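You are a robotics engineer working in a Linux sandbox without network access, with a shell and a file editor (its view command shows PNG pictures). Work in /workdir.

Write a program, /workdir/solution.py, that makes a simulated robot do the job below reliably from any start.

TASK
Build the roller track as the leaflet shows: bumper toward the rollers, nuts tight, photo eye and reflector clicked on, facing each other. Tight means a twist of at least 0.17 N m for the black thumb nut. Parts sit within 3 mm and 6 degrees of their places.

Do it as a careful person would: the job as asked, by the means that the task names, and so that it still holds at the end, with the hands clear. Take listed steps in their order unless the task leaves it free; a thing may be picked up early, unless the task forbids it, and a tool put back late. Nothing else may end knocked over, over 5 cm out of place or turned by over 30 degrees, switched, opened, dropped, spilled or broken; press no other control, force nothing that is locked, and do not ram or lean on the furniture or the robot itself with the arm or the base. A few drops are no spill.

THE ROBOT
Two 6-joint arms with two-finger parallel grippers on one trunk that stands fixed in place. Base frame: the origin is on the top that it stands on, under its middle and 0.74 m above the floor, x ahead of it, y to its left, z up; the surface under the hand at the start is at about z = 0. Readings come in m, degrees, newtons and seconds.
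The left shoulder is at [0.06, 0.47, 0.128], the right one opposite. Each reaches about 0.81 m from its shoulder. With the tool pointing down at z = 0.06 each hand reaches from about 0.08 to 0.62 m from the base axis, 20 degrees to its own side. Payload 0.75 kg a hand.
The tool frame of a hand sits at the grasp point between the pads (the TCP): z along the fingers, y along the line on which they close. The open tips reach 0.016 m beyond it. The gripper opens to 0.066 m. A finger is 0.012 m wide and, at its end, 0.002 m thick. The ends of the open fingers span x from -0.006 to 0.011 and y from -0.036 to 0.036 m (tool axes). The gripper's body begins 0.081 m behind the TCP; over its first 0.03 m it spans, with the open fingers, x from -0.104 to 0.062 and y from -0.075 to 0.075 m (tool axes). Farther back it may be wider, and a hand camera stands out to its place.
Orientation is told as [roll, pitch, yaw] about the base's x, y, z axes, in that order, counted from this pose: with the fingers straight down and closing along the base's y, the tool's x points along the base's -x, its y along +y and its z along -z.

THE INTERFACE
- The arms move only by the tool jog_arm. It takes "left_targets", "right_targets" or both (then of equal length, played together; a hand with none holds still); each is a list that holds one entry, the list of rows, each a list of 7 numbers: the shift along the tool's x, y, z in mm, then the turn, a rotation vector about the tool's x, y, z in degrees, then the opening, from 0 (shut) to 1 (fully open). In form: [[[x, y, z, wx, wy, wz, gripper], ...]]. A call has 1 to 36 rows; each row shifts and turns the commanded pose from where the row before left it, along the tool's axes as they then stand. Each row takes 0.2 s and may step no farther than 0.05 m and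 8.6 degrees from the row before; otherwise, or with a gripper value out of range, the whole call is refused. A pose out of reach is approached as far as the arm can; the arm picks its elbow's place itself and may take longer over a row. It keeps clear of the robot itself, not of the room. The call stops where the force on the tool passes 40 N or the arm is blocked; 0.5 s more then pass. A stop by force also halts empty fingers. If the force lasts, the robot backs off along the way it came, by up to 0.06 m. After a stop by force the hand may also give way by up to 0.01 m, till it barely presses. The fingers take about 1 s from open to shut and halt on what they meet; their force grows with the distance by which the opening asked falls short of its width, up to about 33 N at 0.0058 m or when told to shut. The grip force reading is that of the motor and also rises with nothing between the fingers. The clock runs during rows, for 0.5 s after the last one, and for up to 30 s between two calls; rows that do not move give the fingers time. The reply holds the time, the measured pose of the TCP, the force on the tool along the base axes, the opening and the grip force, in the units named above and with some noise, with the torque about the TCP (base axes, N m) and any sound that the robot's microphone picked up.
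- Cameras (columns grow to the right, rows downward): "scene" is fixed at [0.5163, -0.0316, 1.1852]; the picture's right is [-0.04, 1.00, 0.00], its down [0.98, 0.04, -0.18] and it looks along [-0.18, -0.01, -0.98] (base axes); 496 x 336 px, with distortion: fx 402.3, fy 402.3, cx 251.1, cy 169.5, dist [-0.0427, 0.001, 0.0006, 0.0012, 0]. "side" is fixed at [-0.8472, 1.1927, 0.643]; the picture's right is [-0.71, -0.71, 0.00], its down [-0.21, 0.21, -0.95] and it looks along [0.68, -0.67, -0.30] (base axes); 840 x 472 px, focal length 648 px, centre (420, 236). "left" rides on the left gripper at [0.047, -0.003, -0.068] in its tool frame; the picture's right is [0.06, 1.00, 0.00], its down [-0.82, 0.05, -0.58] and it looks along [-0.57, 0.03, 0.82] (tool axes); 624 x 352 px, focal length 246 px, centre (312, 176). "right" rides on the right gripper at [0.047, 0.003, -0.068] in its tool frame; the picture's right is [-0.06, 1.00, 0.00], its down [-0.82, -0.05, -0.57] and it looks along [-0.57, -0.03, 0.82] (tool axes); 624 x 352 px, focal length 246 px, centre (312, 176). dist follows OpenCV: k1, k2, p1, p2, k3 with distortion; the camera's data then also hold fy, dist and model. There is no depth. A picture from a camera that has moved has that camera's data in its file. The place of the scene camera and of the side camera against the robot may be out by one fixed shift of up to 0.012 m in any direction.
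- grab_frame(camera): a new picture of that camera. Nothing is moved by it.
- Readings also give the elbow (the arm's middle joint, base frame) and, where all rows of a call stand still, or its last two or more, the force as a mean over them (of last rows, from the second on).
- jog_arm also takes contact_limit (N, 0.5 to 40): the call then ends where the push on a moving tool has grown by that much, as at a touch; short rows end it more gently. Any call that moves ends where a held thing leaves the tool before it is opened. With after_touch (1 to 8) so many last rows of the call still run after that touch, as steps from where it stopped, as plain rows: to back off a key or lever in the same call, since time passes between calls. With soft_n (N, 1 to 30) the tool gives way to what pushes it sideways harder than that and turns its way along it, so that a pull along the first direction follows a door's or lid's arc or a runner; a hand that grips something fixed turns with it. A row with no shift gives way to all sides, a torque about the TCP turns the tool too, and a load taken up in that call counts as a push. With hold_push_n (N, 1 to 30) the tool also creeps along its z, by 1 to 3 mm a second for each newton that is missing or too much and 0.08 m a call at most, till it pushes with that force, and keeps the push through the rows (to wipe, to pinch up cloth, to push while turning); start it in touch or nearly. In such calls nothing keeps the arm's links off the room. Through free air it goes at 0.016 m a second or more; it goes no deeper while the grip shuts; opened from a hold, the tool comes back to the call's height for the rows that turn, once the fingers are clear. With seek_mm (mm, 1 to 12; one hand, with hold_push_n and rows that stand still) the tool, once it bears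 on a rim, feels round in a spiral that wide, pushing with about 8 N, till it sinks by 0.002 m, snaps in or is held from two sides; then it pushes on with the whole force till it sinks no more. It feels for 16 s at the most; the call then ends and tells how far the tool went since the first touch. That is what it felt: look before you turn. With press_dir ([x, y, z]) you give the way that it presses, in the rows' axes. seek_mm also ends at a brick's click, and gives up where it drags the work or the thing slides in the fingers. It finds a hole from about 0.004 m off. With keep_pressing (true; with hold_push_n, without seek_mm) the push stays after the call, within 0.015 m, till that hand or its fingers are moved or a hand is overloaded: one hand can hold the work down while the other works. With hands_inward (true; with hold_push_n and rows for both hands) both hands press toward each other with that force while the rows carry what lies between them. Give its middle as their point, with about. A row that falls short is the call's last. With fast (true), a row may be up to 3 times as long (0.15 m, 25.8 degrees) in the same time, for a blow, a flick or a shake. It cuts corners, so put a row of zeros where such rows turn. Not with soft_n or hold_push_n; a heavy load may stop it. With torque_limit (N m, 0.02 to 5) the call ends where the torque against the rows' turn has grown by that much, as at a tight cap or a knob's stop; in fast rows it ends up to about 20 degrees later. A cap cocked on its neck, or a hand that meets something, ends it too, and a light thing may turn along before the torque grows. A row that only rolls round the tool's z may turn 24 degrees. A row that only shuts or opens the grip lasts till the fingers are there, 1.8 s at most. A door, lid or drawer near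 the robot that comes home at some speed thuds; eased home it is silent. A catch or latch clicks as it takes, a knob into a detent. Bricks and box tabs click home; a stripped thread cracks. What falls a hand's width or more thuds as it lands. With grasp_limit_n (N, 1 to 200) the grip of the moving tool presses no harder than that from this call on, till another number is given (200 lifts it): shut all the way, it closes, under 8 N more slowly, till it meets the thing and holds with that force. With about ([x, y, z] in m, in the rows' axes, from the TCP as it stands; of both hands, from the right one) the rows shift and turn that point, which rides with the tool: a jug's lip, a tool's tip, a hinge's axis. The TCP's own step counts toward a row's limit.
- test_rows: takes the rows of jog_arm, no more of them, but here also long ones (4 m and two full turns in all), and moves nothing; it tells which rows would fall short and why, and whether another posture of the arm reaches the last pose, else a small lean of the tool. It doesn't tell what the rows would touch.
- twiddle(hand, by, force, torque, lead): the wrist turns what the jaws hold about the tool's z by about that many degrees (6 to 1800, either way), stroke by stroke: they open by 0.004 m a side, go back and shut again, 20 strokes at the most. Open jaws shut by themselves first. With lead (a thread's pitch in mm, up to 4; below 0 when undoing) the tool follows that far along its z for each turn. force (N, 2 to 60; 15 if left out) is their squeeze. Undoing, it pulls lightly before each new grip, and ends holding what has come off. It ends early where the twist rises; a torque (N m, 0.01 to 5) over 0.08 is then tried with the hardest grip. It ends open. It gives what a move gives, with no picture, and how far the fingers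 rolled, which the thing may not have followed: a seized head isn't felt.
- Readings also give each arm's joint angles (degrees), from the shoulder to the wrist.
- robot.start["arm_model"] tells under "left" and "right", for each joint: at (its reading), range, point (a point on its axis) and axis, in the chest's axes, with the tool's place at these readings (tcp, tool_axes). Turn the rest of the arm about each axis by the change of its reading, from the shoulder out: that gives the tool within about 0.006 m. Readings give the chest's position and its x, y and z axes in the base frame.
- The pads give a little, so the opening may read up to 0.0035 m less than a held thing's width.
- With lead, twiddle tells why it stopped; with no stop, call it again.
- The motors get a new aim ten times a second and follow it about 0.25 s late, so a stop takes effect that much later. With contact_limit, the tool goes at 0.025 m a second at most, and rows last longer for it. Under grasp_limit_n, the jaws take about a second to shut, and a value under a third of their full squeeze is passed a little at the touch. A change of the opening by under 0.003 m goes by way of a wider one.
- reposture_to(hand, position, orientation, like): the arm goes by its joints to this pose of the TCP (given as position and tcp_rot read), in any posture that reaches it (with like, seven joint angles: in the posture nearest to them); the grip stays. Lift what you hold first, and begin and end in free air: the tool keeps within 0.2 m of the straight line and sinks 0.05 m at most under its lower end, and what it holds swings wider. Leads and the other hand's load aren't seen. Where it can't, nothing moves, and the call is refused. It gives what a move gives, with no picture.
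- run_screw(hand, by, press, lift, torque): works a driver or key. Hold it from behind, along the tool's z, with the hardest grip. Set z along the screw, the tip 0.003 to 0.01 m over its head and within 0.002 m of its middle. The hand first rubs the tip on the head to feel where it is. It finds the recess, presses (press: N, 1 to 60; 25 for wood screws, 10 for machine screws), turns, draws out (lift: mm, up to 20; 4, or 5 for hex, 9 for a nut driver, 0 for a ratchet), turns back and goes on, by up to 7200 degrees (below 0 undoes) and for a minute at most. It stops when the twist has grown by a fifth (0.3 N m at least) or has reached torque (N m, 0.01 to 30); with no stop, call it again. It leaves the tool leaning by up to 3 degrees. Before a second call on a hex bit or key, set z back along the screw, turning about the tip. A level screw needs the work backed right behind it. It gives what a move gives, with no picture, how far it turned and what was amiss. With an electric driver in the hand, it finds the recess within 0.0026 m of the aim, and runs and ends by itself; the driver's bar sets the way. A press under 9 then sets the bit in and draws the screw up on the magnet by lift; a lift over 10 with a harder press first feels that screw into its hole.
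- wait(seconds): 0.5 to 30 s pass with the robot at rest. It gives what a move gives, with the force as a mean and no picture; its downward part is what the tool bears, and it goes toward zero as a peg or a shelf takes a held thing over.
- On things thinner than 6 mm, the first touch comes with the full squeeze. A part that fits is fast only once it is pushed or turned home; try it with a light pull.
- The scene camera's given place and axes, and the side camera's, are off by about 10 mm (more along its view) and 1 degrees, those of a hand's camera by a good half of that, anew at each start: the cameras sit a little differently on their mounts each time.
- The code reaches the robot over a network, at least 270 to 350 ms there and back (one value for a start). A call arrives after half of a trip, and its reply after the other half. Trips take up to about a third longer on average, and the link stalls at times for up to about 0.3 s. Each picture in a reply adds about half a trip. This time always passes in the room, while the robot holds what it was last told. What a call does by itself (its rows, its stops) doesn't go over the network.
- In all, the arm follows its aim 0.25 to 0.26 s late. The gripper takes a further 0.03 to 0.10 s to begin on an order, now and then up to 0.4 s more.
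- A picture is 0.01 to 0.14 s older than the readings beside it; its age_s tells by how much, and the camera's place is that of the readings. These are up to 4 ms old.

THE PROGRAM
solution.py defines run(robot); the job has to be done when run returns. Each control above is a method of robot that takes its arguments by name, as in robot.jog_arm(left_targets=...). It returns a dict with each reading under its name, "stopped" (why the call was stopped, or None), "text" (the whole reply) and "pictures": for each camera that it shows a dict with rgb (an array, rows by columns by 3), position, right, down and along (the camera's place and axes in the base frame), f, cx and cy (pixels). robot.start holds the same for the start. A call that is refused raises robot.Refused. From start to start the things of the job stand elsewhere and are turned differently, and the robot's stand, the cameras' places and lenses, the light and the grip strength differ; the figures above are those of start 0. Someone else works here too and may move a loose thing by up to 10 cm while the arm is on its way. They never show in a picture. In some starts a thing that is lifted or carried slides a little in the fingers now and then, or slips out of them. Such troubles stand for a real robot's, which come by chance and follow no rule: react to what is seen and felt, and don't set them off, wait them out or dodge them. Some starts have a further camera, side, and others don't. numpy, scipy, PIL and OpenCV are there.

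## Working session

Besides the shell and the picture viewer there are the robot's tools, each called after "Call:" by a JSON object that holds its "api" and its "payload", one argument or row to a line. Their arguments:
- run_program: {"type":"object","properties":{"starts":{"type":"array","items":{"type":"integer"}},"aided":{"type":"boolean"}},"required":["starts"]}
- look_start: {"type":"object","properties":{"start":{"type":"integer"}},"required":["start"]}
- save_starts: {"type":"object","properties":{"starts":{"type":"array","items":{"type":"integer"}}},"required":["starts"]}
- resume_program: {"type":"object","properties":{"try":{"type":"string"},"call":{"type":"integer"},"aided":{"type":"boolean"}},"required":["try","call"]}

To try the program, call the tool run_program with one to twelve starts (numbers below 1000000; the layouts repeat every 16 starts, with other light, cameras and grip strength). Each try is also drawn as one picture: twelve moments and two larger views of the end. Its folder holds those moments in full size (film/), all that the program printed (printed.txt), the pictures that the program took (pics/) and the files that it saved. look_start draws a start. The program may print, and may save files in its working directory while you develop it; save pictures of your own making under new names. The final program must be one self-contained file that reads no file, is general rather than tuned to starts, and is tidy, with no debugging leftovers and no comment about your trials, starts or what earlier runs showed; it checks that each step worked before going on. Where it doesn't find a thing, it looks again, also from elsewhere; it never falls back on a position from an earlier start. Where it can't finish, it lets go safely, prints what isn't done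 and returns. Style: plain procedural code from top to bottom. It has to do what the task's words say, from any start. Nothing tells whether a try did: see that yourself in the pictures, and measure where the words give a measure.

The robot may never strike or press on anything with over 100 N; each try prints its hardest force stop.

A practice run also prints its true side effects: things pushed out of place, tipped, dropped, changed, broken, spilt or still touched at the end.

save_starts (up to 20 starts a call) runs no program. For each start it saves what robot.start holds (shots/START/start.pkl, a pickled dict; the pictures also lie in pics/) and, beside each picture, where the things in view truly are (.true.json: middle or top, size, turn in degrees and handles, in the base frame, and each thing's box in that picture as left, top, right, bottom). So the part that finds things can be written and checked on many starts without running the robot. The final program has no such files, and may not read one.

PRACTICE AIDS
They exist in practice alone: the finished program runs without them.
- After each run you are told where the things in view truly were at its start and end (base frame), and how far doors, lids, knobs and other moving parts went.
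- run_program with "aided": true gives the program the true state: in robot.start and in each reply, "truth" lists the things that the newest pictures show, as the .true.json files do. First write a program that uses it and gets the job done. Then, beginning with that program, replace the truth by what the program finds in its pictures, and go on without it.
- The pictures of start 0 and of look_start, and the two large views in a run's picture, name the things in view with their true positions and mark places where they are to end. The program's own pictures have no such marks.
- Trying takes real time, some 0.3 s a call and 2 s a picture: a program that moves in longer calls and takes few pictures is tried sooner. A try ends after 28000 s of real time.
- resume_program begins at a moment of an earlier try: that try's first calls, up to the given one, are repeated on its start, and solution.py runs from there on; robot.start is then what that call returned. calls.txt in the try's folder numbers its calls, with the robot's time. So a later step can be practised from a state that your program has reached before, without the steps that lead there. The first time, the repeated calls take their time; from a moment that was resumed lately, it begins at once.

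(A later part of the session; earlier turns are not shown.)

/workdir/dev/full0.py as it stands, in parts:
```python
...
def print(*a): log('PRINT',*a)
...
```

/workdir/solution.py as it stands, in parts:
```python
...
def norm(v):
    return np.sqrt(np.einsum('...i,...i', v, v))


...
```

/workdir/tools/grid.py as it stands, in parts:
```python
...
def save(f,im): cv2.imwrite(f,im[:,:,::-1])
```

View /workdir/v/ends.png

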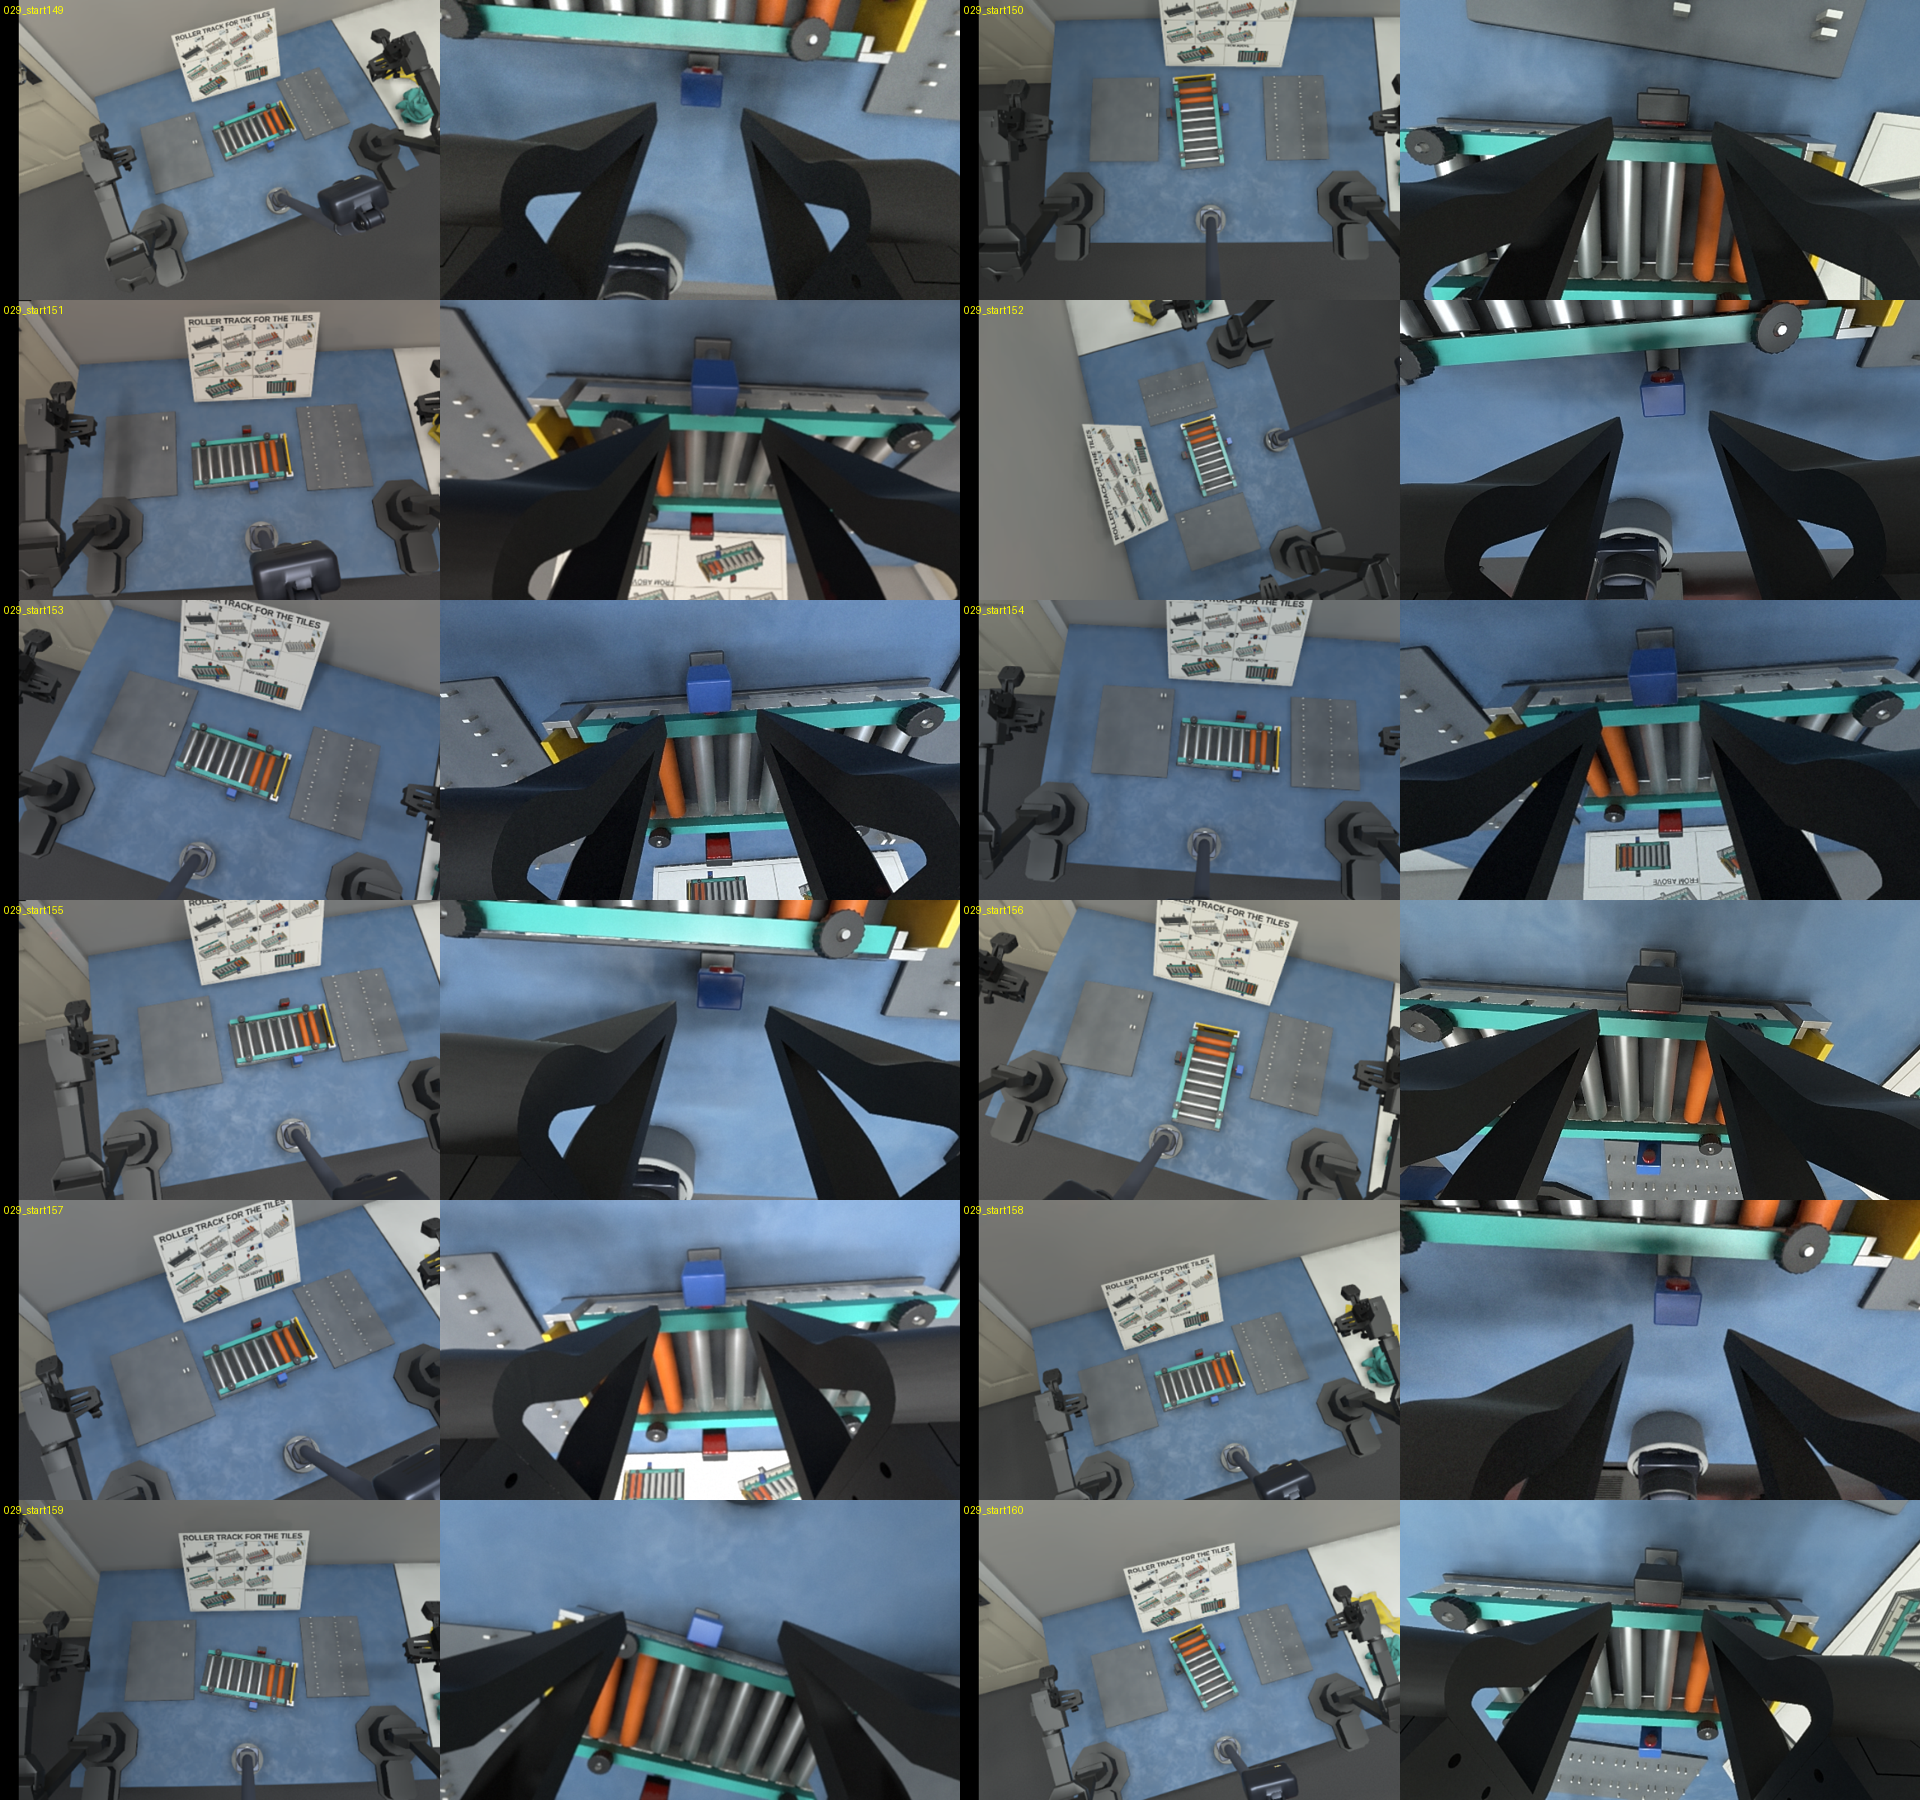

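```bash
cd /workdir; cat > dev/m029.py <<'E'
import numpy as np
# bed; strip rail strip rail; 6 steel; 2 orange; stop; 2 nuts  (x y yaw), as reported
D={149:"312 -23 -88;377 -9 -88;377 -9 91;246 -11 -88;246 -12 91;308 113 -89;309 78 -89;312 7 -89;312 -27 -89;309 43 91;313 -62 -89;314 -132 91;314 -97 91;315 -169 -88;379 -113 0;243 93 0",
150:"338 40 5;330 -26 -175;318 104 5;318 104 -175;330 -26 -175;238 30 -175;342 40 -175;202 28 -175;272 33 -175;377 44 -175;306 37 -175;446 49 -175;411 46 -175;483 53 5;435 -16 0;226 -35 0",
151:"255 45 -87;189 56 -87;189 55 93;320 62 -87;319 63 -87;252 112 -87;252 77 93;255 42 93;249 182 93;258 7 -87;250 146 93;260 -64 -87;258 -29 -87;262 -100 -87;324 -43 0;185 161 0",
152:"296 -17 -89;361 -2 -88;231 -6 92;231 -6 -88;361 -2 -88;295 48 -88;297 -21 92;295 84 -88;292 118 92;296 13 92;297 -57 -88;300 -127 92;299 -91 -88;301 -162 -89;228 100 0;364 -107 0",
153:"302 -6 -91;368 7 89;238 10 -92;238 10 89;368 7 88;305 131 89;305 96 89;301 -43 -91;303 26 -91;302 -9 -91;304 62 89;301 -79 -91;299 -114 89;299 -151 -91;235 -96 0;240 114 0",
154:"311 -60 -92;377 -48 -92;247 -45 -92;247 -44 -92;377 -49 88;313 6 -92;312 -99 -92;312 -64 -92;316 77 88;313 -28 -92;316 42 88;310 -133 89;309 -168 88;306 -205 -92;379 56 0;374 -154 0",
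155:"317 -30 -90;382 -15 91;252 -16 -90;251 -16 -89;382 -16 -90;317 2 -89;317 -33 91;315 37 -89;316 72 91;318 -68 91;315 107 -90;318 -138 -89;318 -104 -90;318 -176 -90;382 -121 0;251 88 0",
156:"230 -62 3;220 -128 3;220 -128 -177;214 2 -177;214 3 3;235 -61 -177;270 -59 3;130 -67 -177;165 -66 -177;199 -63 -177;95 -69 -177;304 -57 -177;340 -56 -177;375 -55 3;108 -3 0;325 -122 0",
157:"314 -9 -90;379 5 90;249 4 -90;249 5 -90;378 5 90;313 -47 -90;314 93 90;315 128 90;314 23 -90;313 -12 -90;314 58 90;313 -117 90;314 -82 -90;314 -154 -90;249 110 0;249 -100 0",
158:"315 34 -90;379 48 -90;250 47 -90;250 47 -90;380 47 -90;314 65 -90;315 100 -90;315 170 90;313 -5 90;316 134 90;315 30 -90;313 -76 90;314 -40 90;316 -111 -90;250 -57 0;380 -57 0",
159:"268 -14 -101;206 12 -101;334 -13 79;333 -12 79;207 12 79;280 52 79;260 -51 -101;266 -17 -101;273 17 -101;292 121 -101;287 86 79;254 -86 -101;246 -121 -101;240 -156 -101;353 91 0;226 115 0",
160:"335 -8 10;334 -75 10;333 -74 10;311 54 -170;310 54 10;374 -3 10;339 -9 -170;270 -20 10;236 -26 -170;202 -32 -170;305 -14 10;409 4 10;444 9 10;478 17 10;414 72 0;229 -92 0"}
for s,t in D.items():
    A=np.array([r.split() for r in t.split(';')],float); best=None
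    for d in np.linspace(-.5,.5,11):   # the bed's turn is reported to a whole degree
        a=np.radians(A[0,2]+d); R=np.array([[np.cos(a),-np.sin(a)],[np.sin(a),np.cos(a)]])
        P=(A[1:,:2]-A[0,:2])@R+[13.5,0]
        G=np.array([(0,65*np.sign(p[1])) for p in P[:4]]+[(x,0) for x in (np.argsort(np.argsort(P[4:10,0]))*35-122.5)]+[(x,0) for x in np.argsort(np.argsort(P[10:12,0]))*35+87.5]+[(158.8,0)]+[(105*np.sign(p[0]),65*np.sign(p[1])) for p in P[13:]])
        e=np.linalg.norm(P-G,axis=1)
        if best is None or (e**2).sum()<(best**2).sum(): best=e
    turn=np.abs((A[1:13,2]-A[0,2]+90)%180-90).max()
    print(s,'worst mm %.1f'%best.max(),'worst turn',turn,'stop turn vs bed',(A[13,2]-A[0,2]+180)%360-180)
E
python dev/m029.py; grep -n "def places" -A12 solution.py
python - <<'E'
from PIL import Image
im=Image.open('/workdir/runs/029_start149/film.png'); print(im.size, Image.open('/workdir/runs/029_start149/film/'+sorted(__import__('os').listdir('/workdir/runs/029_start149/film'))[-1]).size)
E
```

```text
149 worst mm 1.3 worst turn 1.0 stop turn vs bed 0.0
150 worst mm 1.1 worst turn 0.0 stop turn vs bed 0.0
151 worst mm 1.9 worst turn 0.0 stop turn vs bed 0.0
152 worst mm 1.6 worst turn 1.0 stop turn vs bed 0.0
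153 worst mm 2.1 worst turn 1.0 stop turn vs bed 0.0
154 worst mm 2.2 worst turn 1.0 stop turn vs bed 0.0
155 worst mm 1.7 worst turn 1.0 stop turn vs bed 0.0
156 worst mm 1.4 worst turn 0.0 stop turn vs bed 0.0
157 worst mm 1.4 worst turn 0.0 stop turn vs bed 0.0
158 worst mm 2.1 worst turn 0.0 stop turn vs bed 0.0
159 worst mm 1.9 worst turn 0.0 stop turn vs bed 0.0
160 worst mm 2.4 worst turn 0.0 stop turn vs bed 0.0
1003:def places():
1004-    """What the leaflet puts where, step by step, in the bed's frame."""
1005-    return [[('strip', pose((0, y, 18.1))) for y in (-65, 65)],
1006-            [('orange roller' if k > 5 else 'steel roller', pose((35 * (k - 3.5), 0, 30.1), 90 * Z)) for k in range(8)],
1007-            [('end stop', pose((161.9, 0, 9.4), 90 * Z))],
1008-            [('rail', pose((0, y, 38.1))) for y in (-65, 65)],
1009-            [('nut', pose((x, y, 50.1))) for x in (-105, 105) for y in (-65, 65)],
1010-            [('photo eye', pose((42, -97, 36.7), 90 * Z)), ('reflector', pose((42, 97, 36.7), -90 * Z))]]
1011-
1012-
1013-# ---------------------------------------------------------------- getting about and looking
1014-
1015-def route(hand, a, b, bow):
(1280, 1000) (640, 400)
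```

```bash
cd /workdir; python - <<'E'
import glob,numpy as np,cv2
from PIL import Image,ImageDraw
S=Image.new('RGB',(1920,1440))
for i,d in enumerate(sorted(glob.glob('runs/029_start*'))):
    im=Image.open(sorted(glob.glob(d+'/film/*.png'))[-1]).convert('RGB'); a=np.array(im).astype(int)
    hsv=cv2.cvtColor(np.array(im),cv2.COLOR_RGB2HSV)
    m=((hsv[...,0]>5)&(hsv[...,0]<18)&(hsv[...,1]>150)&(hsv[...,2]>100))|((hsv[...,0]>72)&(hsv[...,0]<92)&(hsv[...,1]>90)&(hsv[...,2]>90))
    m=cv2.morphologyEx(m.astype(np.uint8),cv2.MORPH_CLOSE,np.ones((7,7)))
    n,l,st,c=cv2.connectedComponentsWithStats(m)
    k=1+np.argmax(st[1:,2]*st[1:,3]); x,y,w,h=st[k,:4]; cx,cy=x+w/2,y+h/2; r=max(w,h)*0.72
    t=im.crop((int(cx-r),int(cy-r),int(cx+r),int(cy+r))).resize((480,480),Image.LANCZOS)
    ImageDraw.Draw(t).text((4,4),d[-8:],fill=(255,255,0)); S.paste(t,(480*(i%4),480*(i//4)))
S.save('v/ends_zoom.png')
E
```

```text
(no output)
```

View /workdir/v/ends_zoom.png

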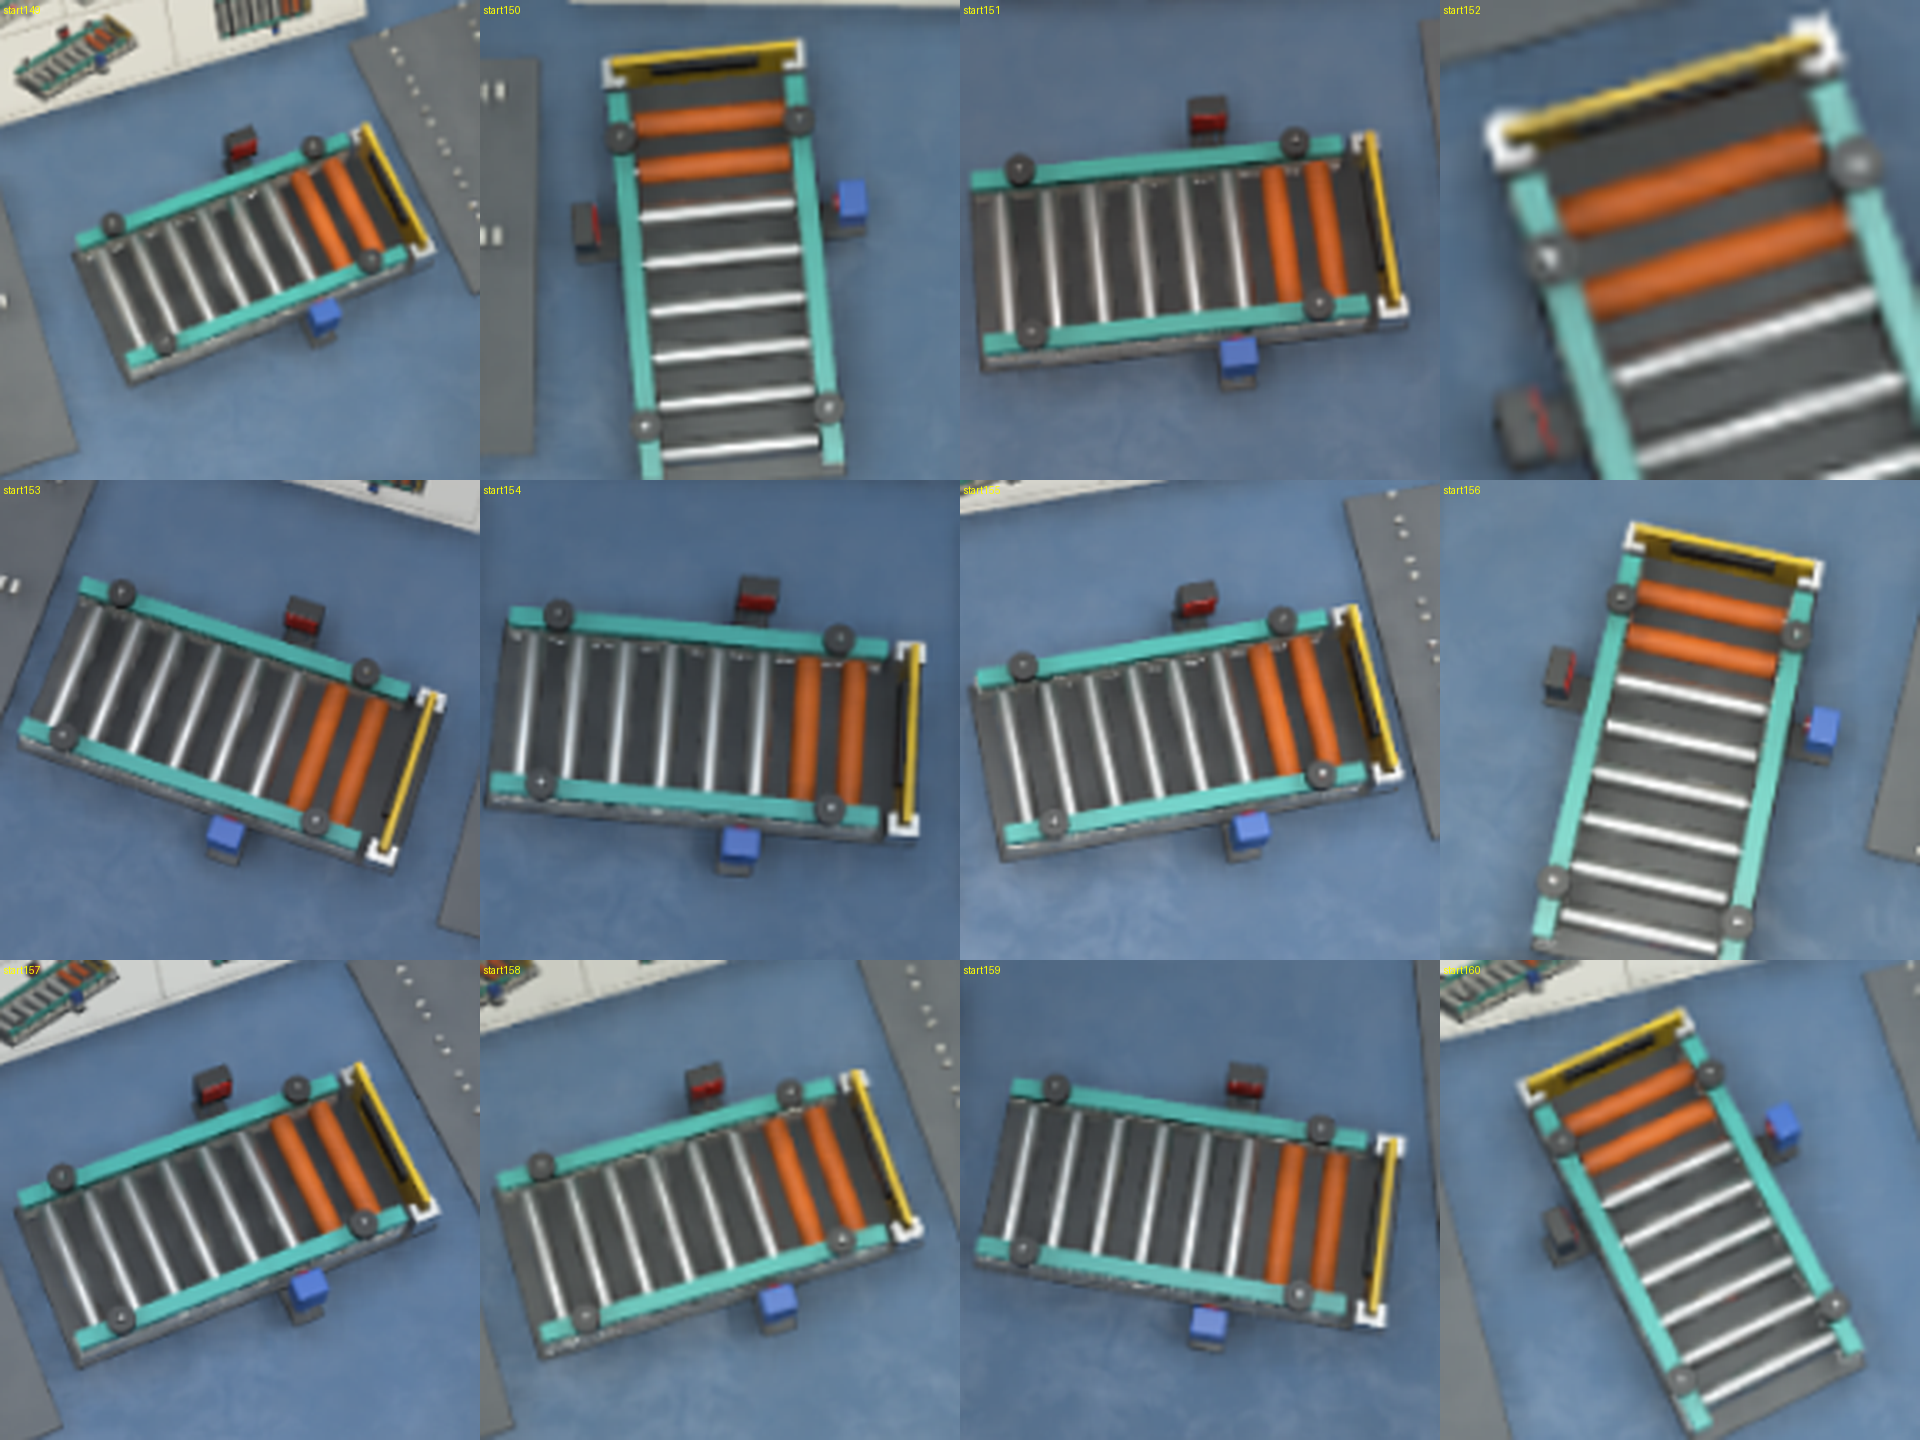

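```bash
cd /workdir; python - <<'E'
from PIL import Image
Image.open('runs/029_start152/film/'+sorted(__import__('os').listdir('runs/029_start152/film'))[-1]).convert('RGB').crop((230,130,420,290)).resize((950,800),Image.LANCZOS).save('v/end152.png')
E
cmp solution.py runs/029_start152/solution.py && echo "solution.py is the build that ran"; cat runs/029_start*/printed.txt | sort | uniq -c | sort -rn
```

```text
solution.py is the build that ran
     12 The roller track is built.
      4 fit the rail: the rail does not go in
      3 fit the steel roller: the steel roller slipped out of the fingers
      2 fit the strip: the other hand did not get the strip
      2 fit the steel roller: the fingers missed the steel roller
      2 fit the rail: the rail has to be looked at and taken anew
      1 fit the strip: the strip slipped out of the fingers
      1 fit the strip: the strip is not where it was
      1 fit the strip: the strip has to be looked at and taken anew
      1 fit the steel roller: the steel roller is not where it was
      1 fit the reflector: the reflector does not go home
      1 fit the rail: the rail slipped out of the fingers
      1 fit the rail: the left hand does not come to its place
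      1 fit the photo eye: the photo eye is not where it was
      1 fit the orange roller: the orange roller slipped out of the fingers
      1 fit the nut: the bed had to be found anew
      1 fit the nut: stopped in row 14 (left hand): the arm was blocked (hand on something outside); the commanded pose is now the measured one
```

View /workdir/v/end152.png

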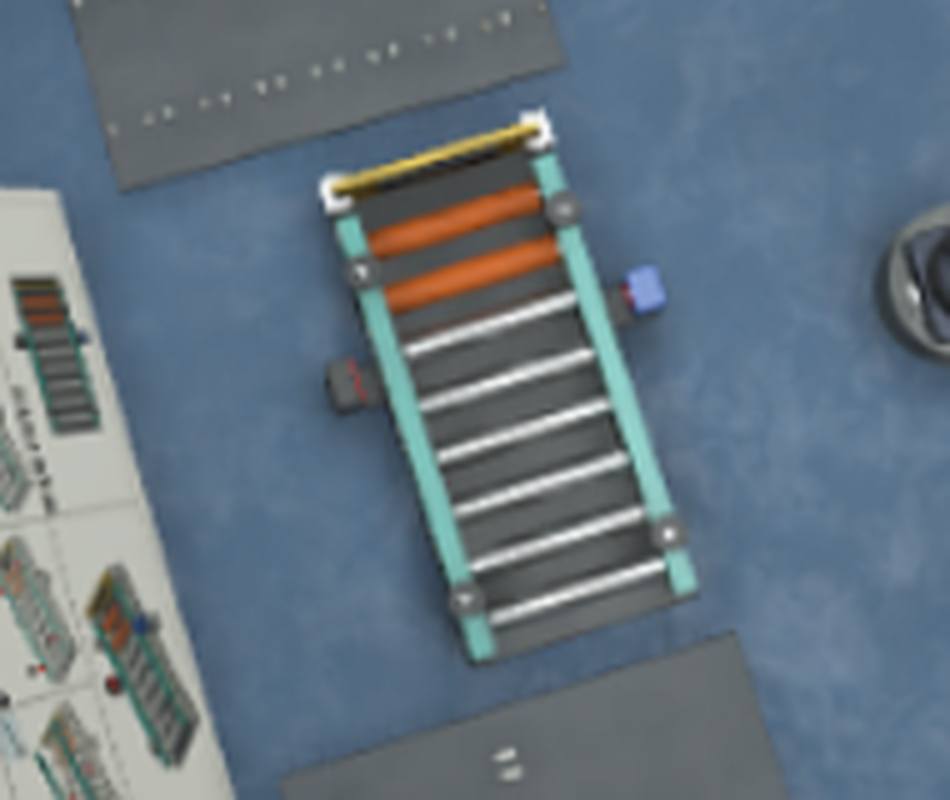

